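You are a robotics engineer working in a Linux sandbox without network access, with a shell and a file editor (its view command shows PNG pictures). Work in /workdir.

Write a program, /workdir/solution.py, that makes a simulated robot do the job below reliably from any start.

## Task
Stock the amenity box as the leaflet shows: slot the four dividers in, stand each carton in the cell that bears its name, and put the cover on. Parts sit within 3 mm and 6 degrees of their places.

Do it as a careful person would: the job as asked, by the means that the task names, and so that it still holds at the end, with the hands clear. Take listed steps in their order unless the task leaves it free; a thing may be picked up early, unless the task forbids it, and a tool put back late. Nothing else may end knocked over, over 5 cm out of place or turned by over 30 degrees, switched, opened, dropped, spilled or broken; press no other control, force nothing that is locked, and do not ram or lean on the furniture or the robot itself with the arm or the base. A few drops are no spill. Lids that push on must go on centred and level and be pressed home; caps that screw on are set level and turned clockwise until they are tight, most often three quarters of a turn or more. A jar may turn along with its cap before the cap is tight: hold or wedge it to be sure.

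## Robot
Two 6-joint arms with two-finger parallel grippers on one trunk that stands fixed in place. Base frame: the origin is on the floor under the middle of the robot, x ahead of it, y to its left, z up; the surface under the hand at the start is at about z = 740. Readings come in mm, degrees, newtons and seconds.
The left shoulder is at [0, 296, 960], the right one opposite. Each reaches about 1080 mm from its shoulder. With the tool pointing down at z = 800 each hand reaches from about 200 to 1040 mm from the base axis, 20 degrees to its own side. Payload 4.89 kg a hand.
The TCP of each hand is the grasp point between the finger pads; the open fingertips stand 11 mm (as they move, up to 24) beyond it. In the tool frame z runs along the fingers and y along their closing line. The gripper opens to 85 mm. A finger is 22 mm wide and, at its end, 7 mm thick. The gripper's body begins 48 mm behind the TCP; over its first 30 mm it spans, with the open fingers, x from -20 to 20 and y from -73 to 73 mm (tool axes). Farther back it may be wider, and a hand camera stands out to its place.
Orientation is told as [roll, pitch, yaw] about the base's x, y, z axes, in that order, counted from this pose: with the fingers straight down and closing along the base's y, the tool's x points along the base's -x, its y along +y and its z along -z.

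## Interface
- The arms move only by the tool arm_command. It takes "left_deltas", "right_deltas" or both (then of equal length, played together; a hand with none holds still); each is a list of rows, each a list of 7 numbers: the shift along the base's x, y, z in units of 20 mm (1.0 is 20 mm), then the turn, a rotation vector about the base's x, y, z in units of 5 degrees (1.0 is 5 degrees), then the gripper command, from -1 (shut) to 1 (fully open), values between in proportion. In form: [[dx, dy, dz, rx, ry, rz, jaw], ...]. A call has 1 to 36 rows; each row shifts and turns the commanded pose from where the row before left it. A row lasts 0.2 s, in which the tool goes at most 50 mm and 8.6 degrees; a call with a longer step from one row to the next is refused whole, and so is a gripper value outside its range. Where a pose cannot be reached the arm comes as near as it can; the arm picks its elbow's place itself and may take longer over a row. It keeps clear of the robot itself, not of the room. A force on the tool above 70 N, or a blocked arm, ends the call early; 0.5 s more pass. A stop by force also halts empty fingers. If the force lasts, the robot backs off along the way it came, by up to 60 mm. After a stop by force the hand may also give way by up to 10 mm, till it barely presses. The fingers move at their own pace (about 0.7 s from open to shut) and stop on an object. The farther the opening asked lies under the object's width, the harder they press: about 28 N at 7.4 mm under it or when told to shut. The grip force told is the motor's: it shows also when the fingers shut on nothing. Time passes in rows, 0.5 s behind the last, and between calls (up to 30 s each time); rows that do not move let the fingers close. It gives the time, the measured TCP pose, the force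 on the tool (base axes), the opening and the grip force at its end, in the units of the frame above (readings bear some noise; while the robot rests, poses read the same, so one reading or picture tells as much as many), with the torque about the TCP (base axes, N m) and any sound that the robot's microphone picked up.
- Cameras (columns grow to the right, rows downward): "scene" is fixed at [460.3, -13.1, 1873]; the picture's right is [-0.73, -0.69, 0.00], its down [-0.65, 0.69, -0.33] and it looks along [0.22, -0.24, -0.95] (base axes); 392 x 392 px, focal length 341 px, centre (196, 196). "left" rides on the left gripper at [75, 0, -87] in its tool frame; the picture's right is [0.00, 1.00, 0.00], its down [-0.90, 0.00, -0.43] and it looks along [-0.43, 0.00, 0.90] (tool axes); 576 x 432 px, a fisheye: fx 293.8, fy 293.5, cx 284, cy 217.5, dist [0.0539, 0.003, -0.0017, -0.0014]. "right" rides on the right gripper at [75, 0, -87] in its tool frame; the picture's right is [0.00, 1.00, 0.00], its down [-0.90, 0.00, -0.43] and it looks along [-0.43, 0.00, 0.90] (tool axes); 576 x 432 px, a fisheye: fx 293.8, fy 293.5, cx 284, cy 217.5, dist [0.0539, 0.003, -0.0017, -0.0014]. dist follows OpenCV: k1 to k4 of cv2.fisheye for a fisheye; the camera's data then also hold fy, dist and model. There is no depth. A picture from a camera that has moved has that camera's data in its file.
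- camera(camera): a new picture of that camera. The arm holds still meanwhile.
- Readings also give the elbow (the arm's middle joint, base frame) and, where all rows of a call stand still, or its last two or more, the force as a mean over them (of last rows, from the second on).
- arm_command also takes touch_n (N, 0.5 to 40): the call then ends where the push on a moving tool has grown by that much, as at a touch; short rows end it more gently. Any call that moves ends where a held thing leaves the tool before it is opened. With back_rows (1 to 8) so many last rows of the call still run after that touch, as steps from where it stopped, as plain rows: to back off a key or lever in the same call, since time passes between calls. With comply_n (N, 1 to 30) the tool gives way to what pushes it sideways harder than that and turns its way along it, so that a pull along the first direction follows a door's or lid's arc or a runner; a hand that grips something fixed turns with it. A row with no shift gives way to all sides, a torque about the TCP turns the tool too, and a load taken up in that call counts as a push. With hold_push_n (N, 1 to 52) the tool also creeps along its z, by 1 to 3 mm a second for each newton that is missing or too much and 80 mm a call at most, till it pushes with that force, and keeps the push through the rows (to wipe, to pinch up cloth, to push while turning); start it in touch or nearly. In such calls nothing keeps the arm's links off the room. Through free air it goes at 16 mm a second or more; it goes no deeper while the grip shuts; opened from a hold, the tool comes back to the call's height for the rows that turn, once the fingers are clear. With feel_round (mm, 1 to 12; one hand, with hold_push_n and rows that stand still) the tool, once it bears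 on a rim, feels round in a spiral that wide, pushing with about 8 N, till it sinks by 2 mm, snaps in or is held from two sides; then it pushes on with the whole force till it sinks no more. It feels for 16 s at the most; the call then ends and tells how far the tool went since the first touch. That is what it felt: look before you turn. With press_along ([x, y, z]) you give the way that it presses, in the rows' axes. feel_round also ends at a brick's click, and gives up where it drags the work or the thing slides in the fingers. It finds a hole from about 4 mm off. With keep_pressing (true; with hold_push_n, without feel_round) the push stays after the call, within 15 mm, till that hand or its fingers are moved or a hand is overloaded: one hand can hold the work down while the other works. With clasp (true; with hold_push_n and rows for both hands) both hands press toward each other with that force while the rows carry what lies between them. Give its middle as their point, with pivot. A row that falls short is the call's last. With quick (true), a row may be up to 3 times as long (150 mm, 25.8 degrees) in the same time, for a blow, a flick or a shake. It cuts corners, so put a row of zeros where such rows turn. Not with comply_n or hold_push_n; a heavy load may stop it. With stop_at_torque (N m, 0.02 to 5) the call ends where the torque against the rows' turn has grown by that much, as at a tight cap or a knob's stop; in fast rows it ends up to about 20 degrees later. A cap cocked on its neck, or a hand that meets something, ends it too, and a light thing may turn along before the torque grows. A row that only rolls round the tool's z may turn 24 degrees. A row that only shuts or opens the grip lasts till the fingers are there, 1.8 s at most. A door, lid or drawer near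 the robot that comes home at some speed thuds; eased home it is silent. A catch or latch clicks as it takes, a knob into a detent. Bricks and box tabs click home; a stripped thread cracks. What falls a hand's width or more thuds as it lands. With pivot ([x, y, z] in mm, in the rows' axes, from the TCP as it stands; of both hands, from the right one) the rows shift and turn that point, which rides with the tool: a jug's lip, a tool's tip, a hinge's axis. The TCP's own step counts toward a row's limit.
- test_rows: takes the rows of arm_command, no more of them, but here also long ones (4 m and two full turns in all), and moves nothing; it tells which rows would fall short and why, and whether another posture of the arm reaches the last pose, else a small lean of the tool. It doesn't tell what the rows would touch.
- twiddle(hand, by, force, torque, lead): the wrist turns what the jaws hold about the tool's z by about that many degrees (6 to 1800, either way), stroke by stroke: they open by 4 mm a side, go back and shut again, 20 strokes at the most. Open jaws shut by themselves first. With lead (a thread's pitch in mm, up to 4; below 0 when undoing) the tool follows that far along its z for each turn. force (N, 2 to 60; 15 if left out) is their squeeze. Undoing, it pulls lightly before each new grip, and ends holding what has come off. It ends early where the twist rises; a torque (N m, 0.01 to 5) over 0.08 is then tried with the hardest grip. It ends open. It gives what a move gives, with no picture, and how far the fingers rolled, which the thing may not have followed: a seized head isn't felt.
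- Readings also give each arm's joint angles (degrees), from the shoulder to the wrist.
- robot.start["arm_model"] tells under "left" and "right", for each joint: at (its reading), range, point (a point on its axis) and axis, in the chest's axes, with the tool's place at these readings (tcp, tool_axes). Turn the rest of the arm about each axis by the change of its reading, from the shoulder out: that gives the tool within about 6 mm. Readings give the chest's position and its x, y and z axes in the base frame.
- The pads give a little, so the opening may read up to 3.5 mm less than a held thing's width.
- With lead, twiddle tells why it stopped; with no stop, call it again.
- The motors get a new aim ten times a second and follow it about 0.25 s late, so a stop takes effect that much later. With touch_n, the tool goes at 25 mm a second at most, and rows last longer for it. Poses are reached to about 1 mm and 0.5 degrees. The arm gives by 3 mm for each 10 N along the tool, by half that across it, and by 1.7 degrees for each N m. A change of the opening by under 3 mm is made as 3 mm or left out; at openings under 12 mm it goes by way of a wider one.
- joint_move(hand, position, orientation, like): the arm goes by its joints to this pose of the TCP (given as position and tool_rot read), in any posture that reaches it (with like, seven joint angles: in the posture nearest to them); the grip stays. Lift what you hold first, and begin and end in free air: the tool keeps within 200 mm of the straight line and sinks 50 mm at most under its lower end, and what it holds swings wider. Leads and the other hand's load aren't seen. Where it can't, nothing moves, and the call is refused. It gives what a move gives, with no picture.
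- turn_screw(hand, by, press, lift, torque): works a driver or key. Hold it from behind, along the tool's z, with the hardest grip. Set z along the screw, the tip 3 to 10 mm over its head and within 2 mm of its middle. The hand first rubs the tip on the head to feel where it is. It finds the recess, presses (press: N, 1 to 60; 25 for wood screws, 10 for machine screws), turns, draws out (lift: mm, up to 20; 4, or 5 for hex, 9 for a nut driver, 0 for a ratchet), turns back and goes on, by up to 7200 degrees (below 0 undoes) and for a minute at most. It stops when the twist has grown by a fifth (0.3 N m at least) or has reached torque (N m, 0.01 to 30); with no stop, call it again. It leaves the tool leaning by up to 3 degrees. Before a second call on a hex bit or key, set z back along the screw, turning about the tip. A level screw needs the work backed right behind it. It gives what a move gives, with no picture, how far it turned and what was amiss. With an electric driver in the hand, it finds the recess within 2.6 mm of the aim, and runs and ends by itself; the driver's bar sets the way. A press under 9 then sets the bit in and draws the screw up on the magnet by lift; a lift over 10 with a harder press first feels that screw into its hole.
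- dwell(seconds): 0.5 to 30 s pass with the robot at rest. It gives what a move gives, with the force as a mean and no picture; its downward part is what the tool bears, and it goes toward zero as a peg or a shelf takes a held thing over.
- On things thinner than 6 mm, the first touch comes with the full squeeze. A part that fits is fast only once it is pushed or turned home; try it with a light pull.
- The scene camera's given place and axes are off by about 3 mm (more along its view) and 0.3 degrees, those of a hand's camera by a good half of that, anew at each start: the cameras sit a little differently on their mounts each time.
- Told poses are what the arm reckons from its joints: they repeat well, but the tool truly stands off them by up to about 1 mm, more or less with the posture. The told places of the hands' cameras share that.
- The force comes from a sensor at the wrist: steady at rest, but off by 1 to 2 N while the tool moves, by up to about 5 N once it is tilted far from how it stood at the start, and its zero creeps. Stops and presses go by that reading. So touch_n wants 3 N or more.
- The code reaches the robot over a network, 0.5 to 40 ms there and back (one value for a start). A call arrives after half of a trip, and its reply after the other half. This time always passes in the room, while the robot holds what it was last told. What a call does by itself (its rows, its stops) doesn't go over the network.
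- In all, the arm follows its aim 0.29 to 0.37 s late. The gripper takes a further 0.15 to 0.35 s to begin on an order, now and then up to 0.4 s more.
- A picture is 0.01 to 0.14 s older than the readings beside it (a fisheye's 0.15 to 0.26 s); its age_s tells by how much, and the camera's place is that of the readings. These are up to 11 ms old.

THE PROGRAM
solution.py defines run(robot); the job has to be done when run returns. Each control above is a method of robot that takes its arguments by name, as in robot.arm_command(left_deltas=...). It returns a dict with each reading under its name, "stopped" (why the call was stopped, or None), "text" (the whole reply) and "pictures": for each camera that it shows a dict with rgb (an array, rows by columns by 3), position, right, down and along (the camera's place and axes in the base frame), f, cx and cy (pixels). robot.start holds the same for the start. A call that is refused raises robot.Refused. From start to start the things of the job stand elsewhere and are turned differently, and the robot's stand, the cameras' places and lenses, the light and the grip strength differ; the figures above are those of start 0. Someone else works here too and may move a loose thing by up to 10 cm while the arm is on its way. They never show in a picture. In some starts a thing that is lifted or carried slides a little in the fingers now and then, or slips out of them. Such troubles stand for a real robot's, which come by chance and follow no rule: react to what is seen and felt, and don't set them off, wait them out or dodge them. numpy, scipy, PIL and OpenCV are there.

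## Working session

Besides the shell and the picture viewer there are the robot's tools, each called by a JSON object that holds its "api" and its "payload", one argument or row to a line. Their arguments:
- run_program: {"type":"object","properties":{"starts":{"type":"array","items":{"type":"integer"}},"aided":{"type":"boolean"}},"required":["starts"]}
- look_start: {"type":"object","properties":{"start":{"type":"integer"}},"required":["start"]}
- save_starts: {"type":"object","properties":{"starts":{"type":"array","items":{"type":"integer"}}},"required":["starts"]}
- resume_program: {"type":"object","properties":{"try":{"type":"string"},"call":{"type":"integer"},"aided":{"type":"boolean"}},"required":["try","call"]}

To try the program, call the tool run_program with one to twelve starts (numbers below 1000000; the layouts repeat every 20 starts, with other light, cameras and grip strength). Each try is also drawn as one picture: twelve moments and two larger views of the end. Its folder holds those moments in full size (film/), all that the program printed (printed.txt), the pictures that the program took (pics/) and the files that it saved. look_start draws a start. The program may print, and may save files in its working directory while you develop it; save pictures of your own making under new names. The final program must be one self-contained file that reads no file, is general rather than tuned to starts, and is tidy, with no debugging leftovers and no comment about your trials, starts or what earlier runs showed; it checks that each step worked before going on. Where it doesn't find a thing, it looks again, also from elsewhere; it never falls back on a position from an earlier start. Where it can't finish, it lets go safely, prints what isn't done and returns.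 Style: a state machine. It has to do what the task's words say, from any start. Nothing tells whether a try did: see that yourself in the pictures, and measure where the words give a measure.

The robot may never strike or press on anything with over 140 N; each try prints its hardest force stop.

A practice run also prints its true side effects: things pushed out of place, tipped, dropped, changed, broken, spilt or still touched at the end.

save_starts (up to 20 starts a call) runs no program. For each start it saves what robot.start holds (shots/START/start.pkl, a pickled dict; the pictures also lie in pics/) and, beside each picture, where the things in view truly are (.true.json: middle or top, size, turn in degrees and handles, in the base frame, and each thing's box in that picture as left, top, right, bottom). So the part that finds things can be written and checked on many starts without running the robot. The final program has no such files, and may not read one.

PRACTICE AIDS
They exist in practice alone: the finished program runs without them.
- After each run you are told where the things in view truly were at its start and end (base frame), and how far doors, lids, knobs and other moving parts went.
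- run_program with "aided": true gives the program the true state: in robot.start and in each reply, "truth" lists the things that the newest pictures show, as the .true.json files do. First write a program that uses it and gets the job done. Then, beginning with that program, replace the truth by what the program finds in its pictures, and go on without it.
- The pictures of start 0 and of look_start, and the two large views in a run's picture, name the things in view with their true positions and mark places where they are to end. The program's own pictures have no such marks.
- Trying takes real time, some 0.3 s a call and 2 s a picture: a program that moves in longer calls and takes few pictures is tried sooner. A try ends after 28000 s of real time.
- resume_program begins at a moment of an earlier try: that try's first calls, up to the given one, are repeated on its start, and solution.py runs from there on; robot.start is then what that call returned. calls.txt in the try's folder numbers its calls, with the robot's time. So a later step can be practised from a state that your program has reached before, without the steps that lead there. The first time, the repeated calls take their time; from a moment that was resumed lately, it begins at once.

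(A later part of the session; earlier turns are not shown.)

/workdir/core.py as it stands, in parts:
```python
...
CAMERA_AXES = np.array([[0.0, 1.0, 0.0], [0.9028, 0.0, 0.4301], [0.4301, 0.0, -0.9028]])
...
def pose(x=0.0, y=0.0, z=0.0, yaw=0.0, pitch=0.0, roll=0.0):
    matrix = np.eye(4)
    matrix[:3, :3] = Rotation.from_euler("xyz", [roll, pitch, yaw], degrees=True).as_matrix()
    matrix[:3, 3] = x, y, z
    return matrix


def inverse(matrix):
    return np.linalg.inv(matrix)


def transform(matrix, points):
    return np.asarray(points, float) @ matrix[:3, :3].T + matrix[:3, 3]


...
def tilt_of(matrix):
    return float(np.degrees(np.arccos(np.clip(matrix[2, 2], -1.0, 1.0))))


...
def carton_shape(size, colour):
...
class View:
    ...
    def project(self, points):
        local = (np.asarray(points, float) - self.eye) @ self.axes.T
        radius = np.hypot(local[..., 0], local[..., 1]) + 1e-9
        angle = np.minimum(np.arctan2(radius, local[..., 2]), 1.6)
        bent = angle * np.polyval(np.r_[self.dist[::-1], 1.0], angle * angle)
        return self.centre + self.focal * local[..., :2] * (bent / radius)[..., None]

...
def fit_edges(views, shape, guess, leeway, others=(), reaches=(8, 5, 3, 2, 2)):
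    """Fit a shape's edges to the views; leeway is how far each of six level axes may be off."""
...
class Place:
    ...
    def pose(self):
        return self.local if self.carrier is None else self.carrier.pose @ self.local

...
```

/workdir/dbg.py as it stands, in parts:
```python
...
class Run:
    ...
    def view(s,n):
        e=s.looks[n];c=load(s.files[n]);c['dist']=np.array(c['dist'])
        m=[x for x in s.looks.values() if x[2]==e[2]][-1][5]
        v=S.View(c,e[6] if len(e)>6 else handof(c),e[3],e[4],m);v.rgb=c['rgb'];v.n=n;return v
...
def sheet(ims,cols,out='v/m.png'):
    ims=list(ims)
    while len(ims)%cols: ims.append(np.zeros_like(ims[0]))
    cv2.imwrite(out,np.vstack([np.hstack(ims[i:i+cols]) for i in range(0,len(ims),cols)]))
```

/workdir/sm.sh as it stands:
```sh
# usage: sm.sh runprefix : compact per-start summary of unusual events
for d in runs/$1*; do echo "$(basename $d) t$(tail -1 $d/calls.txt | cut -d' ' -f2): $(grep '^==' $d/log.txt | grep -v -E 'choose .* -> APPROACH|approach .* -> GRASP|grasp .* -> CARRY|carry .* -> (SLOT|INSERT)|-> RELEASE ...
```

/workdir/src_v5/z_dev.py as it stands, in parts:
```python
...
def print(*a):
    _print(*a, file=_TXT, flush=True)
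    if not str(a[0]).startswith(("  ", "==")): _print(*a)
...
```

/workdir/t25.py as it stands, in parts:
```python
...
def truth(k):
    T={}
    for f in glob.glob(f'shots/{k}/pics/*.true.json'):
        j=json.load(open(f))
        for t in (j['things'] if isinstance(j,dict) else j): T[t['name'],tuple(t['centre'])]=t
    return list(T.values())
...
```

```bash
cd /workdir; sh sm.sh 035 | sed -e 's/dropped [a-z0-9 ]*>SEARCH; //g; s/carry [a-z0-9 ]*>DROPPED; //g' | cut -c1-1500
```

```text
035_start65 t1023.7:  == test_drop 2long share 0.3 roll 6>DROPPED; search 2long>CHOOSE; grasp 2long>HAND_OVER; hand_over 2long>CARRY; carry 2long>REGRIP; == test_drop 1short share 0.1 roll -6>DROPPED; search 1short>CHOOSE; approach 1short>SEARCH; search 1short>CHOOSE; grasp 1short>HAND_OVER; hand_over 1short>CARRY; carry 1short>REGRIP; == test_drop cotton buds share 0.5 roll -6>DROPPED; search cotton buds>CHOOSE; grasp cotton buds>HAND_OVER; hand_over cotton buds>CARRY; == test_drop comb share 0.65 roll 0>DROPPED; search comb>CHOOSE; choose cotton buds>FINISH; == test_skip cotton buds>FAILED; == test_drop hand cream share 0.1 roll -6>DROPPED; search hand cream>CHOOSE; grasp hand cream>HAND_OVER; hand_over hand cream>CARRY; choose cotton buds>FINISH; == test_skip cotton buds>FAILED; choose cover>FINISH; 
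035_start66 t2285.4:  == test_drop 2long share 0.8 roll -6>DROPPED; search 2long>CHOOSE; grasp 2long>HAND_OVER; hand_over 2long>CARRY; carry 2long>REGRIP; == test_drop 1short share 1.0 roll 0>DROPPED; search 1short>FINISH; == test_skip 1short>FAILED; == test_drop cotton buds share 0.65 roll -6>DROPPED; search cotton buds>CHOOSE; grasp cotton buds>SEARCH; search cotton buds>CHOOSE; grasp cotton buds>SEARCH; search cotton buds>CHOOSE; grasp cotton buds>SEARCH; search cotton buds>CHOOSE; grasp cotton buds>SEARCH; search cotton buds>CHOOSE; choose cotton buds>FINISH; == test_skip cotton buds>FAILED; == test_drop comb share 0.3 roll -6>DROPPED; search comb>CHOOSE; insert comb>CARRY; insert comb>SET_DOWN; set_down comb>CHOOSE; choose cotton buds>FINISH; == test_skip cotton buds>FAILED; approach comb>SEARCH; search comb>CHOOSE; insert comb>CARRY; insert comb>SET_DOWN; set_down comb>CHOOSE; choose cotton buds>FINISH; == test_skip cotton buds>FAILED; insert comb>CARRY; insert comb>SET_DOWN; set_down comb>CHOOSE; choose cotton buds>FINISH; == test_skip cotton buds>FAILED; choose comb>FINISH; == test_skip comb>FAILED; carry dental kit>SET_DOWN; set_down dental kit>SEARCH; search >CHOOSE; carry dental kit>SET_DOWN; set_down dental kit>SEARCH; search >CHOOSE; carry dental kit>SET_DOWN; set_down dental kit>SEARCH; search >CHOOSE; approach dental kit>SEARCH; search dental kit>CHOOSE; carry dental kit>SET_DOWN; set_down dental kit>SEARCH; search >CHOOSE; choose dental kit>FINISH; == test_ski
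035_start67 t961.1:  == test_drop 2long share 0.3 roll 0>DROPPED; search 2long>CHOOSE; grasp 2long>HAND_OVER; hand_over 2long>CARRY; carry 2long>REGRIP; == test_drop 1short share 0.3 roll 0>DROPPED; search 1short>CHOOSE; carry 1short>REGRIP; approach shoe sponge>SEARCH; search shoe sponge>CHOOSE; == test_drop cotton buds share 0.9 roll 0>DROPPED; search cotton buds>CHOOSE; == test_drop comb share 0.9 roll -6>DROPPED; search comb>CHOOSE; == test_drop hand cream share 0.1 roll -6>DROPPED; search hand cream>CHOOSE; grasp hand cream>HAND_OVER; hand_over hand cream>CARRY; choose cover>FINISH; 
035_start68 t858.0:  == test_drop 2long share 0.5 roll 0>DROPPED; search 2long>CHOOSE; grasp 2long>HAND_OVER; hand_over 2long>CARRY; carry 2long>REGRIP; == test_drop 1short share 0.5 roll 0>DROPPED; search 1short>CHOOSE; grasp 1short>HAND_OVER; hand_over 1short>CARRY; carry 1short>REGRIP; == test_drop cotton buds share 0.3 roll 0>DROPPED; search cotton buds>CHOOSE; == test_drop comb share 0.9 roll 6>DROPPED; search comb>CHOOSE; == test_drop hand cream share 0.1 roll 0>DROPPED; search hand cream>CHOOSE; choose cover>FINISH; 
035_start69 t854.9:  == test_drop 2long share 0.9 roll 0>DROPPED; search 2long>CHOOSE; carry 2long>REGRIP; == test_drop 1short share 0.9 roll 6>DROPPED; search 1short>CHOOSE; carry 1short>REGRIP; == test_drop cotton buds share 1.0 roll 0>DROPPED; search cotton buds>CHOOSE; == test_drop comb share 0.3 roll 0>DROPPED; search comb>CHOOSE; check cotton buds>SEARCH; search cotton buds>CHOOSE; == test_drop hand cream share 0.3 roll -6>DROPPED; search hand cream>CHOOSE; grasp hand cream>HAND_OVER; hand_over hand cream>CARRY; check cotton buds>SEARCH; search cotton buds>CHOOSE; choose cover>FINISH; 
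035_start70 t914.5:  == test_drop 2long share 0.8 roll -6>DROPPED; search 2long>CHOOSE; grasp 2long>DROPPED; search 2long>CHOOSE; carry 2long>REGRIP; == test_drop 1short share 1.0 roll 0>DROPPED; search 1short>CHOOSE; carry 1short>REGRIP; == test_drop cotton buds share 0.3 roll -6>DROPPED; search cotton buds>CHOOSE; == test_drop comb share 0.9 roll 0>DROPPED; search comb>CHOOSE; == test_drop hand cream share 1.0 roll 0>DROPPED; search hand cream>CHOOSE; check hand cream>SEARCH; search hand cream>CHOOSE; search cover>CHOOSE; check hand cream>SEARCH; search hand cream>CHOOSE; choose cover>FINISH; 
035_start71 t1088.1:  == test_drop 2long share 0.8 roll 6>DROPPED; search 2long>CHOOSE; carry 2long>REGRIP; == test_drop 1short share 0.9 roll 0>DROPPED; search 1short>CHOOSE; grasp 1short>DROPPED; search 1short>CHOOSE; grasp 1short>HAND_OVER; hand_over 1short>CARRY; carry 1short>REGRIP; slot 1short>REGRIP x2; == test_drop cotton buds share 0.8 roll 6>DROPPED; search cotton buds>CHOOSE; grasp shower cap>DROPPED; search shower cap>CHOOSE; == test_drop comb share 0.1 roll 6>DROPPED; search comb>CHOOSE; grasp comb>HAND_OVER; hand_over comb>CARRY; == test_drop hand cream share 0.9 roll 0>DROPPED; search hand cream>CHOOSE; choose cover>FINISH; 
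035_start72 t971.6:  == test_drop 2long share 0.9 roll 0>DROPPED; search 2long>CHOOSE; grasp 2long>HAND_OVER; hand_over 2long>CARRY; carry 2long>REGRIP; == test_drop 1short share 0.65 roll 6>DROPPED; search 1short>CHOOSE; grasp 1short>HAND_OVER; hand_over 1short>SET_DOWN; set_down 1short>CHOOSE; grasp 1short>HAND_OVER; hand_over 1short>CARRY; carry 1short>REGRIP; == test_drop cotton buds share 0.65 roll -6>DROPPED; search cotton buds>CHOOSE; == test_drop comb share 0.3 roll 6>DROPPED; search comb>CHOOSE; grasp comb>HAND_OVER; hand_over comb>CARRY; == test_drop hand cream share 1.0 roll 6>DROPPED; search hand cream>CHOOSE; choose cover>FINISH; 
035_start73 t1004.6:  == test_drop 2long share 0.1 roll 0>DROPPED; search 2long>CHOOSE; grasp 2long>HAND_OVER; hand_over 2long>CARRY; carry 2long>REGRIP; == test_drop 1short share 0.1 roll 0>DROPPED; search 1short>CHOOSE; carry 1short>REGRIP; == test_drop cotton buds share 0.9 roll 0>DROPPED; search cotton buds>CHOOSE; == test_drop comb share 0.3 roll 0>DROPPED; search comb>CHOOSE; grasp comb>HAND_OVER; hand_over comb>CARRY; == test_drop hand cream share 1.0 roll 0>DROPPED; search hand cream>CHOOSE; check hand cream>SEARCH; search hand cream>CHOOSE; check hand cream>SEARCH; search hand cream>CHOOSE; choose cover>FINISH; 
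035_start74 t955.0:  == test_drop 2long share 0.3 roll 6>DROPPED; search 2long>CHOOSE; grasp 2long>HAND_OVER; hand_over 2long>CARRY; carry 2long>REGRIP; search 2long>CHOOSE; carry 2long>REGRIP; == test_drop 1short share 0.3 roll 6>DROPPED; search 1short>CHOOSE; approach 1short>NUDGE; nudge 1short>SEARCH; search 1short>CHOOSE; approach 1short>NUDGE; nudge 1short>SEARCH; search 1short>CHOOSE; approach 1short>NUDGE; nudge 1short>SEARCH; search 1short>CHOOSE; grasp 1short>SEARCH; search 1short>CHOOSE; choose 1short>FINISH; == test_skip 1short>FAILED; == test_drop cotton buds share 0.1 roll 0>DROPPED; search cotton buds>CHOOSE; approach cotton buds>SEARCH; search cotton buds>CHOOSE; == test_drop comb share 1.0 roll -6>DROPPED; search comb>CHOOSE; == test_drop hand cream share 0.1 roll 0>DROPPED; search hand cream>CHOOSE; choose cover>FINISH; 
```

```bash
cd /workdir && grep -n -E '^==|judge|plan|find_fallen|discover' runs/035_start65/log.txt | grep -A22 'test_drop cotton' | cut -c1-140 | head -60; echo ------; grep -E '^==|judge|plan|find_fallen|discover|truth' runs/035_start66/log.txt | grep -A24 'test_drop first short' | cut -c1-220
```

```text
440:== test_drop cotton buds carton share 0.5 roll -6 -> DROPPED
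442:== on_dropped cotton buds carton -> SEARCH
456:  discover cotton buds carton v[48, 49, 50, 51] False 
457:  find_fallen cotton buds carton v[48, 49, 50, 51] True 600.3 -71.6 750.1 94.1 0.7 89.9
458:  judge cotton buds carton False [287.4, 130.8, 2.6, 6.6, 89.9] at 617.2 -70.4 750.2 94.1 0.7 89.9
459:== on_search cotton buds carton -> CHOOSE
460:== on_choose shoe sponge carton -> CHECK
466:  judge shoe sponge carton True [1.7, 1.4, 0.0, 0.5, 0.0] at 781.5 207.2 764.5 -93.1 0.0 0.0
467:== on_check shoe sponge carton -> CHOOSE
468:== on_choose cotton buds carton -> APPROACH
469:  plan (-90.0, 'right', -19.0, 0.0, 0.0, 10.0, 7.0, 180.0, 0.0)
474:  plan (-90.0, 'right', -19.0, 0.0, 0.0, 10.0, 7.0, 180.0, 0.0)
479:== on_approach cotton buds carton -> GRASP
484:== on_grasp cotton buds carton -> HAND_OVER
490:  plan (0.0, 'left', 16.0, 0.0, 0.0, 10.0, 7.0, 180.0, 0.0)
498:== on_hand_over cotton buds carton -> CARRY
504:== on_carry cotton buds carton -> INSERT
509:== on_insert cotton buds carton -> RELEASE
512:== on_release cotton buds carton -> CHECK
518:  judge cotton buds carton False [2.1, 0.6, 0.0, 0.3, 0.0] at 743.6 208.5 764.5 -92.1 0.0 0.0
519:== on_check cotton buds carton -> CHOOSE
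520:== on_choose cotton buds carton -> APPROACH
521:  plan (0.0, 'left', 0.0, 0.0, 0.0, 6.0, 7.0, 180.0, 0.0)
------
== test_drop first short divider share 1.0 roll 0 -> DROPPED
== on_dropped first short divider -> SEARCH
  truth [([763.0, 78.0, 755.0], 101.0, 0), ([740.0, 381.0, 756.0], -10.0, 0), ([775.0, 24.0, 781.0], 12.0, 0)]
  truth [([763.0, 78.0, 755.0], 101.0, 0), ([740.0, 381.0, 756.0], -10.0, 0), ([775.0, 24.0, 781.0], 12.0, 0)]
  truth [([763.0, 78.0, 755.0], 101.0, 0), ([740.0, 381.0, 756.0], -10.0, 0), ([775.0, 24.0, 781.0], 12.0, 0)]
  truth [([763.0, 78.0, 755.0], 101.0, 0), ([740.0, 381.0, 756.0], -10.0, 0), ([775.0, 24.0, 781.0], 12.0, 0)]
  discover first short divider v[22, 23, 24, 25] False 
  find_fallen first short divider v[22, 23, 24, 25] False 
  truth [([763.0, 78.0, 755.0], 101.0, 0), ([740.0, 381.0, 756.0], -10.0, 0), ([775.0, 24.0, 781.0], 12.0, 0)]
  truth [([763.0, 78.0, 755.0], 101.0, 0), ([740.0, 381.0, 756.0], -10.0, 0), ([775.0, 24.0, 781.0], 12.0, 0)]
  truth [([763.0, 78.0, 755.0], 101.0, 0), ([740.0, 381.0, 756.0], -10.0, 0), ([775.0, 24.0, 781.0], 12.0, 0)]
  truth [([763.0, 78.0, 755.0], 101.0, 0), ([740.0, 381.0, 756.0], -10.0, 0), ([775.0, 24.0, 781.0], 12.0, 0)]
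  discover first short divider v[26, 27, 28, 29] False 
  find_fallen first short divider v[26, 27, 28, 29] False 
  truth [([763.0, 78.0, 755.0], 101.0, 0), ([740.0, 381.0, 756.0], -10.0, 0), ([775.0, 24.0, 781.0], 12.0, 0)]
  truth [([763.0, 78.0, 755.0], 101.0, 0), ([740.0, 381.0, 756.0], -10.0, 0), ([775.0, 24.0, 781.0], 12.0, 0)]
  truth [([763.0, 78.0, 755.0], 101.0, 0), ([740.0, 381.0, 756.0], -10.0, 0), ([775.0, 24.0, 781.0], 12.0, 0)]
  truth [([763.0, 78.0, 755.0], 101.0, 0), ([740.0, 381.0, 756.0], -10.0, 0), ([775.0, 24.0, 781.0], 12.0, 0)]
  truth [([763.0, 78.0, 755.0], 101.0, 0), ([740.0, 381.0, 756.0], -10.0, 0), ([775.0, 24.0, 781.0], 12.0, 0)]
  discover first short divider v[26, 27, 28, 29, 30, 31, 32, 33, 34] False 
  find_fallen first short divider v[26, 27, 28, 29, 30, 31, 32, 33, 34] False 
== on_search first short divider -> FINISH
== test_skip first short divider -> FAILED
== on_choose second short divider -> APPROACH
  plan (0.0, 'left', 0.0, 0.0, 0.0, 10.0, 7.0, 0.0, 180.0)
```

```bash
cd /workdir && grep -v 'fit#' runs/035_start66/log.txt | grep -A52 'test_drop cotton' | cut -c1-190
```

```text
== test_drop cotton buds carton share 0.65 roll -6 -> DROPPED
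  r n5  -> 694.3 -184.4 892.0 90.0 -0.3 -6.0 F[-0.2, -0.1, -0.5] T[0.04, 0.0, -0.01] w52.0 g0.1 t408.6 
== on_dropped cotton buds carton -> SEARCH
  r n18  -> 689.8 -184.2 940.4 0.2 -0.1 0.1 F[-0.2, 0.4, 0.0] T[-0.04, -0.02, -0.01] w85.3 g0.0 t412.8 
  truth [([763.0, 77.0, 755.0], 101.0, 0), ([723.0, -175.0, 757.0], -142.0, 0)]
  look 45
  r n7  -> 630.3 -94.7 940.8 0.2 -0.1 0.1 F[0.6, -0.6, -0.2] T[0.09, 0.08, -0.01] w85.3 g0.0 t414.8 
  truth [([763.0, 77.0, 755.0], 101.0, 0), ([723.0, -175.0, 757.0], -142.0, 0)]
  look 46
  r n9  -> 629.8 -274.3 940.7 0.2 -0.1 0.1 F[-0.4, 0.5, 0.4] T[-0.06, -0.03, 0.0] w84.8 g0.1 t417.2 
  truth [([763.0, 77.0, 755.0], 101.0, 0), ([723.0, -175.0, 757.0], -142.0, 0)]
  look 47
  r n9  -> 769.7 -184.3 940.2 0.2 -0.1 0.1 F[0.0, 0.2, 0.1] T[-0.02, 0.0, 0.0] w84.8 g0.0 t419.6 
  truth [([763.0, 77.0, 755.0], 101.0, 0), ([723.0, -175.0, 757.0], -142.0, 0)]
  look 48
  discover cotton buds carton v[45, 46, 47, 48] True 722.5 -175.8 740.0 37.9 0.0 0.0
  judge cotton buds carton False [120.1, 88.7, 7.5, 62.9, 0.0] at 722.5 -175.8 757.0 37.9 0.0 0.0
== on_search cotton buds carton -> CHOOSE
== on_choose cotton buds carton -> APPROACH
  plan (0.0, 'right', 8.0, 0.0, -18.0, 6.0, 7.0, 0.0, 180.0)
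  r n10  -> 716.8 -155.9 830.1 38.1 0.0 -18.0 F[-0.1, 1.2, 1.1] T[-0.12, 0.03, -0.04] w36.4 g0.0 t427.9 
  truth [([763.0, 77.0, 755.0], 101.0, 0), ([723.0, -175.0, 757.0], -142.0, 0)]
  look 49
  plan (0.0, 'right', 8.0, 0.0, -18.0, 6.0, 7.0, 0.0, 180.0)
  r n4  -> 721.4 -161.2 804.0 38.1 0.0 -18.0 F[0.1, 1.0, 0.6] T[-0.1, 0.04, -0.04] w36.4 g0.1 t431.9 
  truth [([763.0, 77.0, 755.0], 101.0, 0), ([723.0, -175.0, 757.0], -142.0, 0)]
  look 50
== on_approach cotton buds carton -> GRASP
  r n1  -> 721.4 -161.3 804.0 38.1 0.0 -18.0 F[-0.1, 0.9, 0.7] T[-0.08, 0.02, -0.03] w36.4 g0.1 t432.7 
  r n7 {'touch_n': 6.0} -> 725.2 -165.0 790.5 38.1 0.0 -17.9 F[0.0, 0.7, 1.0] T[-0.05, 0.06, -0.02] w36.4 g0.0 t434.7 
  r n4  -> 725.1 -164.7 792.8 38.1 -0.1 -18.1 F[1.0, 1.6, 4.1] T[-0.17, 0.01, -0.05] w19.5 g2.3 t436.5 
  r n4  -> 725.1 -164.8 790.8 38.1 -0.1 -18.1 F[0.2, 0.8, 0.4] T[-0.08, 0.06, -0.04] w36.4 g0.1 t438.2 
  r n4  -> 719.5 -157.6 819.2 38.1 -0.1 -18.2 F[0.0, 0.2, 0.1] T[-0.01, 0.0, -0.04] w36.4 g0.0 t439.6 
== on_grasp cotton buds carton -> SEARCH
  r n10  -> 712.6 -175.7 940.8 0.4 -0.3 -0.0 F[-0.2, 0.4, -0.1] T[-0.05, -0.01, -0.01] w84.8 g0.0 t442.2 
  truth [([763.0, 77.0, 755.0], 101.0, 0), ([723.0, -176.0, 757.0], -141.0, 0)]
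  look 51
  r n7  -> 652.8 -85.7 940.5 0.4 -0.3 -0.0 F[0.8, -0.2, 0.0] T[0.04, 0.1, -0.01] w84.8 g0.1 t444.2 
  truth [([763.0, 77.0, 755.0], 101.0, 0), ([723.0, -176.0, 757.0], -141.0, 0)]
  look 52
  r n9  -> 652.9 -265.9 940.0 0.4 -0.3 -0.0 F[0.1, 0.2, -0.1] T[-0.02, 0.04, 0.0] w84.8 g0.1 t446.6 
  truth [([763.0, 77.0, 755.0], 101.0, 0), ([723.0, -176.0, 757.0], -141.0, 0)]
  look 53
  r n9  -> 792.5 -175.7 940.3 0.4 -0.3 -0.0 F[-0.5, -0.3, 0.4] T[0.05, -0.06, 0.0] w84.8 g0.0 t449.0 
  truth [([763.0, 77.0, 755.0], 101.0, 0), ([723.0, -176.0, 757.0], -141.0, 0)]
  look 54
  discover cotton buds carton v[51, 52, 53, 54] True 723.1 -177.1 740.0 38.1 0.0 0.0
  judge cotton buds carton False [121.1, 87.7, 7.5, 62.8, 0.0] at 723.1 -177.1 757.0 38.1 0.0 0.0
== on_search cotton buds carton -> CHOOSE
== on_choose cotton buds carton -> APPROACH
  plan (0.0, 'right', 0.0, 0.0, -18.0, 6.0, 7.0, 0.0, 180.0)
  r n10  -> 711.0 -162.0 830.3 38.3 -0.3 -18.0 F[0.3, 0.9, 1.1] T[-0.07, 0.08, -0.05] w37.2 g0.0 t456.9 
  truth [([763.0, 77.0, 755.0], 101.0, 0), ([723.0, -176.0, 757.0], -141.0, 0)]
```

```bash
cd /workdir && grep -v 'fit#' runs/035_start74/log.txt | grep -A130 'test_drop first short' | grep -v -E '^  (look|discover)' | uniq | awk '!/^  l n[0-9]+  -> .* w8[45]/' | uniq | cut -c1-190 | head -70
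```

```text
== test_drop first short divider share 0.3 roll 6 -> DROPPED
  l n5  -> 660.1 267.6 890.7 -3.6 -0.1 5.8 F[-0.1, 0.3, -0.5] T[-0.04, -0.01, -0.01] w34.8 g0.0 t273.0 
== on_dropped first short divider -> SEARCH
  truth [([709.0, 87.0, 755.0], 105.0, 0), ([641.0, 410.0, 756.0], -12.0, 0), ([658.0, 264.0, 746.0], 9.0, 76)]
  find_fallen first short divider v[29, 30, 31, 32] True 656.5 274.0 742.8 9.4 -1.1 78.0
  judge first short divider False [3.3, 281.1, 4.7, 5.5, 78.0] at 658.2 263.4 745.1 9.4 -1.1 78.0
== on_search first short divider -> CHOOSE
== on_choose first short divider -> APPROACH
  plan None
== on_approach first short divider -> NUDGE
  plan (-90.0, 'left', -42.0, 0.0, 0.0, 10.0, 7.0, 0.0, 0.0)
  l n9  -> 656.8 269.1 791.7 9.2 -0.9 -11.9 F[-0.1, 0.5, 0.5] T[-0.08, -0.01, 0.01] w0.0 g21.9 t293.7 
  l n13 {'touch_n': 3.0} -> 657.0 269.0 772.0 9.2 -0.9 -11.9 F[0.3, -0.2, 0.4] T[-0.03, 0.01, 0.0] w0.0 g22.4 t296.7 STOP
  l n5  -> 654.0 281.0 772.0 9.2 -0.9 -11.9 F[0.3, 0.1, -0.4] T[-0.05, 0.04, -0.01] w0.0 g22.1 t298.4 
  l n4  -> 654.2 281.2 802.1 9.2 -0.9 -11.9 F[0.1, 0.2, -0.8] T[-0.09, 0.01, -0.01] w0.0 g21.9 t299.9 
== on_nudge first short divider -> SEARCH
  truth [([709.0, 87.0, 755.0], 105.0, 0), ([641.0, 410.0, 756.0], -12.0, 0), ([658.0, 264.0, 746.0], 9.0, 76)]
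  find_fallen first short divider v[33, 34, 35, 36] True 656.4 273.9 743.0 9.3 -0.7 77.9
  judge first short divider False [3.2, 281.3, 4.5, 5.5, 77.9] at 658.1 263.3 745.3 9.3 -0.7 77.9
== on_search first short divider -> CHOOSE
== on_choose first short divider -> APPROACH
  plan None
== on_approach first short divider -> NUDGE
  plan (-90.0, 'left', -42.0, 0.0, 0.0, 10.0, 7.0, 0.0, 0.0)
  l n9  -> 656.8 268.9 791.1 9.4 -0.7 -12.2 F[0.4, 0.6, 0.2] T[-0.1, 0.06, -0.02] w0.0 g16.7 t320.6 
  l n12 {'touch_n': 3.0} -> 657.0 268.7 772.0 9.4 -0.7 -12.2 F[0.0, 0.3, 0.2] T[-0.1, -0.05, 0.0] w0.0 g16.4 t323.6 STOP
  l n5  -> 654.5 280.4 772.3 9.4 -0.7 -12.2 F[0.1, -0.1, 0.2] T[0.0, 0.01, -0.01] w0.0 g16.3 t325.2 
  l n4  -> 654.2 280.6 802.5 9.4 -0.7 -12.2 F[0.5, 0.6, -0.1] T[-0.13, 0.06, -0.02] w0.0 g15.9 t326.7 
== on_nudge first short divider -> SEARCH
  truth [([709.0, 87.0, 755.0], 105.0, 0), ([641.0, 410.0, 756.0], -12.0, 0), ([658.0, 264.0, 742.0], 10.0, 90)]
  find_fallen first short divider v[37, 38, 39, 40] True 656.2 274.5 741.9 10.4 0.5 92.2
  judge first short divider False [3.4, 281.7, 5.6, 4.5, 92.2] at 658.2 263.7 741.5 10.4 0.5 92.2
== on_search first short divider -> CHOOSE
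== on_choose first short divider -> APPROACH
  plan None
== on_approach first short divider -> NUDGE
  plan (-90.0, 'left', -42.0, 0.0, 0.0, 10.0, 7.0, 0.0, 0.0)
  l n9  -> 658.0 262.8 787.5 10.3 0.7 2.0 F[-0.6, 0.2, 0.3] T[-0.03, -0.1, 0.0] w0.0 g21.8 t347.4 
  l n12 {'touch_n': 3.0} -> 657.7 262.8 768.9 10.3 0.7 2.0 F[-0.6, 0.1, 1.3] T[-0.04, -0.11, 0.0] w0.0 g21.8 t350.2 STOP
  l n4  -> 656.1 274.8 769.3 10.3 0.7 2.0 F[-0.7, -0.2, 0.7] T[0.01, -0.12, -0.02] w0.0 g21.8 t351.7 
  l n4  -> 656.0 274.7 799.0 10.3 0.7 2.0 F[-1.0, -0.3, -0.2] T[0.03, -0.16, -0.02] w0.0 g21.4 t353.2 
== on_nudge first short divider -> SEARCH
  truth [([709.0, 87.0, 755.0], 105.0, 0), ([641.0, 410.0, 756.0], -12.0, 0), ([657.0, 266.0, 742.0], 10.0, 90)]
  find_fallen first short divider v[41, 42, 43, 44] True 655.7 276.5 741.6 10.3 0.5 91.7
  judge first short divider False [3.3, 284.0, 5.9, 4.5, 91.7] at 657.7 265.7 741.2 10.3 0.5 91.7
== on_search first short divider -> CHOOSE
== on_choose first short divider -> APPROACH
  plan (-90.0, 'left', -42.0, 0.0, 0.0, 10.0, 2.5, 0.0, 0.0)
  l n9  -> 616.1 258.3 809.0 10.2 0.7 -0.1 F[0.1, 0.5, 0.7] T[-0.07, 0.02, 0.0] w26.8 g0.1 t374.5 
  truth [([709.0, 87.0, 755.0], 105.0, 0), ([641.0, 410.0, 756.0], -12.0, 0), ([657.0, 266.0, 742.0], 10.0, 90)]
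  plan (-90.0, 'left', -42.0, 0.0, 0.0, 10.0, 2.5, 0.0, 0.0)
  l n4  -> 616.3 258.2 782.5 10.2 0.7 -0.1 F[-0.6, 0.4, 0.3] T[-0.05, -0.09, 0.01] w26.8 g0.0 t376.1 
  truth [([709.0, 87.0, 755.0], 105.0, 0), ([641.0, 410.0, 756.0], -12.0, 0), ([657.0, 266.0, 742.0], 10.0, 90)]
== on_approach first short divider -> GRASP
  l n1  -> 616.3 258.2 782.5 10.2 0.7 -0.1 F[-0.3, 0.0, 0.4] T[0.01, -0.05, 0.0] w26.8 g0.1 t377.1 
  l n12 {'touch_n': 6.0} -> 616.3 258.4 765.4 10.2 0.8 -0.2 F[-0.3, -0.2, 0.4] T[0.0, -0.09, 0.01] w26.8 g0.1 t380.1 STOP
  l n1  -> 616.3 258.6 767.0 10.2 0.7 -0.1 F[-0.2, 0.2, 0.1] T[-0.03, -0.03, 0.0] w26.8 g0.1 t380.9 
  l n4  -> 616.3 258.3 768.8 10.2 0.6 -0.1 F[-0.7, -0.5, 4.9] T[0.04, -0.03, 0.0] w0.0 g16.7 t383.0 
  l n4  -> 616.3 258.3 768.9 10.2 0.7 -0.1 F[-0.3, 0.1, 0.4] T[-0.01, -0.04, 0.0] w26.8 g0.1 t385.4 
  l n4  -> 616.1 258.6 796.6 10.2 0.7 -0.1 F[-0.7, 0.0, -0.3] T[-0.01, -0.1, -0.02] w26.8 g0.0 t386.8 
== on_grasp first short divider -> SEARCH
  truth [([709.0, 87.0, 755.0], 105.0, 0), ([641.0, 410.0, 756.0], -12.0, 0), ([657.0, 276.0, 742.0], 7.0, 90)]
  find_fallen first short divider v[47, 48, 49, 50] True 655.5 286.4 741.4 7.2 0.4 91.2
  judge first short divider False [0.8, 293.4, 6.1, 7.6, 91.2] at 656.8 275.5 741.2 7.2 0.4 91.2
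== on_search first short divider -> CHOOSE
== on_choose first short divider -> FINISH
== test_skip first short divider -> FAILED
== on_choose second short divider -> APPROACH
  plan (0.0, 'left', 0.0, 0.0, 0.0, 10.0, 7.0, 0.0, 180.0)
```

```bash
cd /workdir && grep -v 'fit#' runs/035_start65/log.txt | grep -A95 'on_hand_over cotton' | grep -E 'held|judge|truth|plan|STOP|insert' | cut -c1-190 | head -50
```

```text
  truth [([738.0, 90.0, 755.0], -92.0, 0), ([744.0, 207.0, 807.0], 88.0, 180)]
  held True at 744.3 208.5 802.0 -92.0 -0.3 -0.2 d [1.6, 0.2, -4.7, -0.0, -0.6, 0.3]
  l n30 {'touch_n': 5.0} -> 744.2 226.6 795.5 87.7 -0.7 0.0 F[0.2, 0.6, 0.9] T[-0.13, 0.0, 0.04] w20.7 g16.4 t522.4 STOP
== on_insert cotton buds carton -> RELEASE
  truth [([738.0, 90.0, 755.0], -92.0, 0), ([744.0, 208.0, 764.0], 88.0, 180)]
  judge cotton buds carton False [2.1, 0.6, 0.0, 0.3, 0.0] at 743.6 208.5 764.5 -92.1 0.0 0.0
  plan (0.0, 'left', 0.0, 0.0, 0.0, 6.0, 7.0, 180.0, 0.0)
  truth [([738.0, 90.0, 755.0], -92.0, 0), ([744.0, 208.0, 764.0], 88.0, 180)]
  plan (0.0, 'left', 0.0, 0.0, 0.0, 6.0, 7.0, 180.0, 0.0)
  truth [([738.0, 90.0, 755.0], -92.0, 0), ([744.0, 208.0, 764.0], 88.0, 180)]
  truth [([738.0, 90.0, 755.0], -92.0, 0), ([743.0, 210.0, 806.0], 88.0, 180)]
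  held True at 743.0 212.2 803.2 -92.2 2.4 -0.1 d [-2.6, -0.0, -2.8, 0.1, 2.1, 0.2]
  l n30 {'touch_n': 5.0} -> 743.3 209.7 799.9 87.7 1.7 -0.1 F[-0.1, 0.9, 0.5] T[-0.15, -0.04, 0.03] w20.7 g14.1 t546.8 STOP
== on_insert cotton buds carton -> RELEASE
  truth [([738.0, 90.0, 755.0], -92.0, 0), ([743.0, 208.0, 764.0], 88.0, 180)]
  judge cotton buds carton False [2.5, 0.2, 0.0, 0.1, 0.0] at 743.1 207.9 764.5 -92.4 0.0 0.0
  plan (0.0, 'left', 0.0, 0.0, 0.0, 6.0, 2.5, 180.0, 0.0)
  truth [([738.0, 90.0, 755.0], -92.0, 0), ([743.0, 208.0, 764.0], 88.0, 180)]
  plan (0.0, 'left', 0.0, 0.0, 0.0, 6.0, 2.5, 180.0, 0.0)
  truth [([738.0, 90.0, 755.0], -92.0, 0), ([743.0, 208.0, 764.0], 88.0, 180)]
  truth [([738.0, 90.0, 755.0], -92.0, 0), ([743.0, 210.0, 807.0], 88.0, 180)]
  held True at 743.1 212.4 804.0 -92.2 2.2 0.1 d [-2.5, -0.1, -2.3, -0.0, 1.8, 0.1]
  l n30 {'touch_n': 5.0} -> 742.8 209.5 799.6 87.7 1.3 0.1 F[0.6, 0.7, 0.7] T[-0.13, 0.04, 0.03] w20.7 g13.9 t571.4 STOP
== on_insert cotton buds carton -> RELEASE
  truth [([738.0, 90.0, 755.0], -92.0, 0), ([743.0, 208.0, 764.0], 88.0, 180)]
  judge cotton buds carton False [2.5, 0.1, 0.0, 0.2, 0.0] at 742.9 208.0 764.5 -92.2 0.0 0.0
  plan (0.0, 'left', 0.0, 0.0, 0.0, 6.0, 2.5, 180.0, 0.0)
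  truth [([738.0, 90.0, 755.0], -92.0, 0), ([743.0, 208.0, 764.0], 88.0, 180)]
  plan (0.0, 'left', 0.0, 0.0, 0.0, 6.0, 2.5, 180.0, 0.0)
  truth [([738.0, 90.0, 755.0], -92.0, 0), ([743.0, 208.0, 764.0], 88.0, 180)]
  truth [([738.0, 90.0, 755.0], -92.0, 0), ([743.0, 211.0, 806.0], 87.0, 180)]
```

```bash
cd /workdir && grep -v 'fit#' runs/035_start65/log.txt | grep -A95 'test_drop cotton' | grep -E 'look|held|truth' | cut -c1-120 | head -36; cat > t46.py <<'E'
from dbg import *
R=Run('035_start65')
sh=S.carton_shape(S.SHORT_CARTON,'pink')
P=S.pose(600.3,-71.6,750.1,94.1,0.7,89.9)
def crop(v,P,r=50,sc=4):
    im=cv2.resize(v.rgb[:,:,::-1],None,fx=sc,fy=sc,interpolation=cv2.INTER_CUBIC); c=v.project(S.transform(P,(0,0,17)))*sc
    im=cv2.copyMakeBorder(im,r*sc,r*sc,r*sc,r*sc,0); x,y=c.astype(int); return im[y:y+2*r*sc,x:x+2*r*sc]
ims=[crop(R.view(n),P) for n in (48,49,50,51)]+[crop(R.view(n),P,100,2) for n in (53,54)]
sheet(ims,3)
E
python t46.py
```

```text
  truth [([738.0, 90.0, 755.0], -92.0, 0), ([618.0, -69.0, 751.0], -86.0, 90)]
  look 48
  truth [([738.0, 90.0, 755.0], -92.0, 0), ([618.0, -69.0, 751.0], -86.0, 90)]
  look 49
  truth [([738.0, 90.0, 755.0], -92.0, 0), ([618.0, -69.0, 751.0], -86.0, 90)]
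  look 50
  truth [([738.0, 90.0, 755.0], -92.0, 0), ([618.0, -69.0, 751.0], -86.0, 90)]
  look 51
  truth [([738.0, 90.0, 755.0], -92.0, 0), ([781.0, 208.0, 764.0], 87.0, 0)]
  look 52
  truth [([738.0, 90.0, 755.0], -92.0, 0), ([618.0, -69.0, 751.0], -86.0, 90)]
  look 53
  truth [([738.0, 90.0, 755.0], -92.0, 0), ([618.0, -69.0, 751.0], -86.0, 90)]
  look 54
  truth [([738.0, 90.0, 755.0], -92.0, 0), ([618.0, -70.0, 790.0], -86.0, 90)]
  look 55
  held True at 618.3 -70.9 788.6 94.2 1.2 89.8 d [-1.2, -1.1, 0.2, 0.0, 0.3, -0.6]
  truth [([738.0, 90.0, 755.0], -92.0, 0), ([744.0, 207.0, 807.0], 88.0, 180)]
  look 56
  held True at 744.3 208.5 802.0 -92.0 -0.3 -0.2 d [1.6, 0.2, -4.7, -0.0, -0.6, 0.3]
  truth [([738.0, 90.0, 755.0], -92.0, 0), ([744.0, 208.0, 764.0], 88.0, 180)]
  look 57
  truth [([738.0, 90.0, 755.0], -92.0, 0), ([744.0, 208.0, 764.0], 88.0, 180)]
  look 58
  truth [([738.0, 90.0, 755.0], -92.0, 0), ([744.0, 208.0, 764.0], 88.0, 180)]
  look 59
  truth [([738.0, 90.0, 755.0], -92.0, 0), ([743.0, 210.0, 806.0], 88.0, 180)]
  look 60
  held True at 743.0 212.2 803.2 -92.2 2.4 -0.1 d [-2.6, -0.0, -2.8, 0.1, 2.1, 0.2]
```

View /workdir/v/m.png

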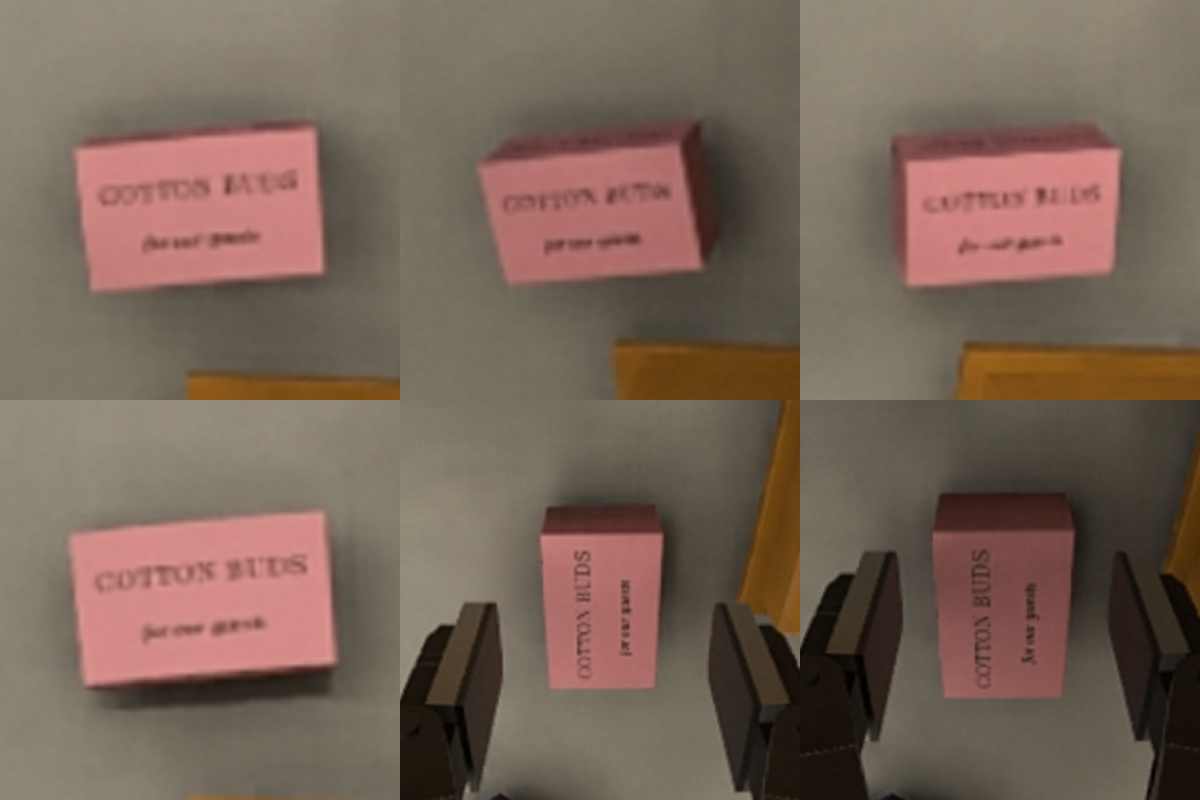

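```bash
cd /workdir; grep -l -E ', (1[2-8][0-9])\)' runs/*/log.txt; cat > t47.py <<'E'
# all logged cases of a part found on its side
from dbg import *
import re
def cases():
    out=[]
    for f in sorted(glob.glob('runs/0[23]*/log.txt')):
        L=open(f).read().split('\n')
        for i,l in enumerate(L):
            m=re.match(r'  find_fallen (.*) v\[(.*)\] True (.*)',l)
            if not m: continue
            p=[float(x) for x in m[3].split()];P=S.pose(*p)
            if not 50<S.tilt_of(P)<130 or abs(P[2,0])>0.7: continue
            close=[];after=None;state=0
            for k in L[i+1:i+200]:
                if k.startswith('== on_choose') and 'APPROACH' in k and m[1] in k and state==0: state=1
                elif state==1 and k.startswith('  look'): close.append(int(k.split()[1]))
                elif state==1 and k.startswith('== on_approach'): state=2
                elif k.startswith('== on_hand_over') and 'CARRY' in k and state==2: state=3
                elif state==3 and k.startswith('  truth'):
                    T=eval(k[8:]);t=max(T,key=lambda t:t[0][2]);after=t[2];break
                elif k.startswith('  find_fallen'): break
            out.append((os.path.dirname(f),m[1],[int(x) for x in m[2].split(',')],P,close,after))
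    return out
if __name__=='__main__':
    for c in cases(): print(c[0][5:],c[1],c[2][0],len(c[2]),c[4],c[5],round(S.tilt_of(c[3])))
E
python t47.py
```

```text
runs/019_start3/log.txt
runs/021_start11/log.txt
runs/030_start43/log.txt
runs/030_start50/log.txt
runs/032_start43/log.txt
runs/035_start65/log.txt
runs/035_start66/log.txt
runs/035_start67/log.txt
runs/035_start69/log.txt
runs/035_start71/log.txt
runs/035_start72/log.txt
runs/035_start73/log.txt
020_start1 second long divider 27 4 [] None 91
020_start1 second long divider 31 4 [35] None 64
020_start1 second long divider 36 4 [] None 92
020_start1 second long divider 40 4 [44] None 75
020_start1 first short divider 60 4 [64, 65] None 87
020_start1 first short divider 66 4 [70, 71] None 87
020_start1 first short divider 72 4 [] None 90
020_start1 first short divider 76 4 [80, 81] None 89
020_start1 first short divider 82 4 [] None 87
020_start11 first long divider 6 4 [10, 11] None 80
020_start11 first long divider 12 4 [16, 17] None 81
020_start11 first long divider 18 4 [22, 23] None 80
020_start11 first long divider 24 4 [28, 29] None 80
020_start11 first long divider 30 4 [] None 80
020_start11 second long divider 36 4 [40, 41] None 88
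020_start11 second long divider 42 4 [46, 47] None 88
020_start11 second long divider 48 4 [52, 53] None 88
020_start11 second long divider 54 4 [58, 59] None 88
020_start11 second long divider 60 4 [] None 87
020_start11 first short divider 66 4 [] None 110
020_start11 first short divider 70 4 [] None 111
020_start11 first short divider 74 4 [] None 111
020_start11 first short divider 78 4 [] None 111
020_start11 first short divider 82 4 [] None 111
020_start11 second short divider 88 4 [92] None 104
020_start11 second short divider 93 4 [97, 98] 0 83
020_start11 second short divider 112 4 [] None 86
020_start5 first short divider 43 4 [47, 48] None 90
020_start5 first short divider 49 4 [53, 54] None 90
020_start5 first short divider 55 4 [59, 60] None 90
020_start5 first short divider 61 4 [65, 66] None 90
020_start5 first short divider 67 4 [] None 90
020_start5 second short divider 73 4 [77] None 76
020_start5 second short divider 78 4 [82] None 99
020_start5 second short divider 88 4 [] None 120
020_start9 first long divider 6 4 [10, 11] None 88
020_start9 first long divider 12 4 [16, 17] None 88
020_start9 first long divider 18 4 [22, 23] None 88
020_start9 first long divider 24 4 [28, 29] None 88
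020_start9 first long divider 30 4 [] None 88
020_start9 second long divider 36 4 [40, 41] None 89
020_start9 second long divider 42 4 [46, 47] None 89
020_start9 second long divider 48 4 [52, 53] None 89
020_start9 second long divider 54 4 [58, 59] None 89
020_start9 second long divider 60 4 [] None 89
020_start9 first short divider 66 4 [70, 71] None 90
020_start9 first short divider 74 4 [78, 79] 0 92
021_start1 first long divider 6 4 [10, 11] 0 90
021_start1 second long divider 18 4 [22, 23] None 69
021_start1 second long divider 26 4 [30, 31] None 104
021_start1 second long divider 32 4 [36, 37] None 101
021_start1 second long divider 38 4 [] None 101
021_start1 second short divider 49 4 [53, 54] 0 91
021_start1 second short divider 67 4 [71, 72] 0 89
021_start11 first long divider 6 4 [10, 11] None 104
021_start11 second long divider 30 4 [34, 35] 0 89
021_start11 first short divider 42 4 [46, 47] 0 92
021_start11 second short divider 74 4 [78, 79] 0 91
021_start5 first short divider 28 4 [32, 33] 0 89
021_start5 second short divider 40 4 [44, 45] None 89
021_start5 second short divider 47 4 [51, 52] 0 91
021_start9 first long divider 6 4 [10, 11] 0 89
030_start50 dental kit carton 50 4 [54, 55] 180 90
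032_start49 second short divider 56 4 [60] None 53
035_start65 second long divider 10 4 [14, 15] 1 91
035_start65 first short divider 22 4 [26, 27] None 92
035_start65 first short divider 28 4 [32, 33] 1 92
035_start65 cotton buds carton 48 4 [53, 54] 180 90
035_start65 hand cream carton 97 4 [101, 102] 180 90
035_start66 second long divider 10 4 [14, 15] 1 88
035_start66 dental kit carton 220 4 [224, 225] 179 95
035_start66 dental kit carton 246 4 [250, 251] 179 89
035_start67 second long divider 10 4 [14, 15] 0 90
035_start67 hand cream carton 82 4 [86, 87] 180 90
035_start68 second long divider 10 4 [14, 15] 0 93
035_start68 first short divider 22 4 [26, 27] 0 91
035_start69 hand cream carton 75 4 [79, 80] 180 90
035_start71 first short divider 26 4 [30, 31] None 89
035_start71 first short divider 32 4 [36, 37] 0 89
035_start71 comb carton 75 4 [79, 80] 180 91
035_start72 second long divider 10 4 [14, 15] 0 90
035_start72 first short divider 22 4 [26, 27] 1 89
035_start72 comb carton 60 4 [67, 68] 180 102
035_start73 second long divider 10 4 [14, 15] 0 89
035_start73 comb carton 56 4 [63, 64] 180 90
035_start74 second long divider 10 4 [14, 15] 0 91
035_start74 first short divider 29 4 [] None 78
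035_start74 first short divider 33 4 [] None 78
035_start74 first short divider 37 4 [] None 92
035_start74 first short divider 41 4 [45, 46] None 92
035_start74 first short divider 47 4 [] None 91
```

```bash
cd /workdir && grep -c . /dev/null; for f in runs/019*/log.txt runs/021_start11/log.txt runs/030_start43/log.txt runs/032_start43/log.txt; do echo $f; grep -E 'on_hand_over|truth' $f | grep -A1 on_hand_over | cut -c1-130 | grep -v '^--' | head -8; done | head -50; cat > t48.py <<'E'
# rectified faces of upright cartons from the approach / carry views, using the truth
from dbg import *
import sys
from multiprocessing import Pool
NAMES={n+' carton':(c,S.SHORT_CARTON if col else S.LONG_CARTON) for n,c,col,row in S.CELLS}
def one(d):
    R=Run(d);best={}
    for n in sorted(R.truth):
        if n not in R.looks: continue
        e=R.looks[n];eye=S.transform(e[6],S.CAMERA_PLACE)
        for t in R.truth[n]:
            if t['name'] not in NAMES or t['tilt']>2 or abs(t['centre'][2]-757)>1: continue
            P=S.pose(*t['centre'][:2],740,t['yaw']);s=S.transform(S.inverse(P),eye)-[0,0,17]
            q=abs(s[1])/np.linalg.norm(s)**2
            ax=S.CAMERA_AXES@e[6][:3,:3].T;l=ax@(np.array(t['centre'])-eye);l/=np.linalg.norm(l)
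            if abs(l[0])<0.6 and -0.5<l[1]<0.3 and q>best.get(t['name'],(0,))[0]: best[t['name']]=(q,d,n,P)
    return best
if __name__=='__main__':
    B={}
    for b in Pool(2).map(one,sorted(glob.glob('runs/034*')+glob.glob('runs/026*'))):
        for k,v in b.items(): B.setdefault(k,[]).append(v)
    ims=[]
    for k in NAMES:
        for q,d,n,P in sorted(B[k],key=lambda v:-v[0])[:2]:
            v=Run(d).view(n);c,size=NAMES[k];sh=S.carton_shape(size,c)
            P=S.fit_edges([v],sh,P,(3,3,.7,.15,.15,3)).pose
            face=np.sign(S.transform(S.inverse(P),v.eye)[1])
            xs,zs=np.meshgrid(-face*np.arange(-60,60,.2),np.arange(36,-2,-.2))
            px=v.project(S.transform(P,np.stack([xs,np.full_like(xs,11*face),zs],-1))).astype(np.float32)
            im=cv2.remap(v.rgb[:,:,::-1],px,None,cv2.INTER_CUBIC);ims.append(cv2.convertScaleAbs(im,alpha=1.5))
    sheet(ims,2)
E
python t48.py
```

```text
0
runs/019_start3/log.txt
== on_hand_over comb carton -> CARRY
  truth [([590.0, -50.0, 755.0], -90.0, 0), ([627.0, -50.0, 807.0], 90.0, 179)]
runs/021_start11/log.txt
== on_hand_over second long divider -> CARRY
  truth [([641.0, -20.0, 755.0], -91.0, 0), ([639.0, -41.0, 811.0], 89.0, 0), ([660.0, -20.0, 758.0], -91.0, 180)]
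== on_hand_over first short divider -> CARRY
  truth [([641.0, -20.0, 755.0], -91.0, 0), ([681.0, 279.0, 756.0], -10.0, 0), ([611.0, 37.0, 807.0], -1.0, 0)]
== on_hand_over second short divider -> CARRY
  truth [([638.0, -20.0, 755.0], -90.0, 0), ([605.0, -77.0, 810.0], 0.0, 0), ([678.0, 237.0, 756.0], -10.0, 0)]
runs/030_start43/log.txt
runs/032_start43/log.txt
```

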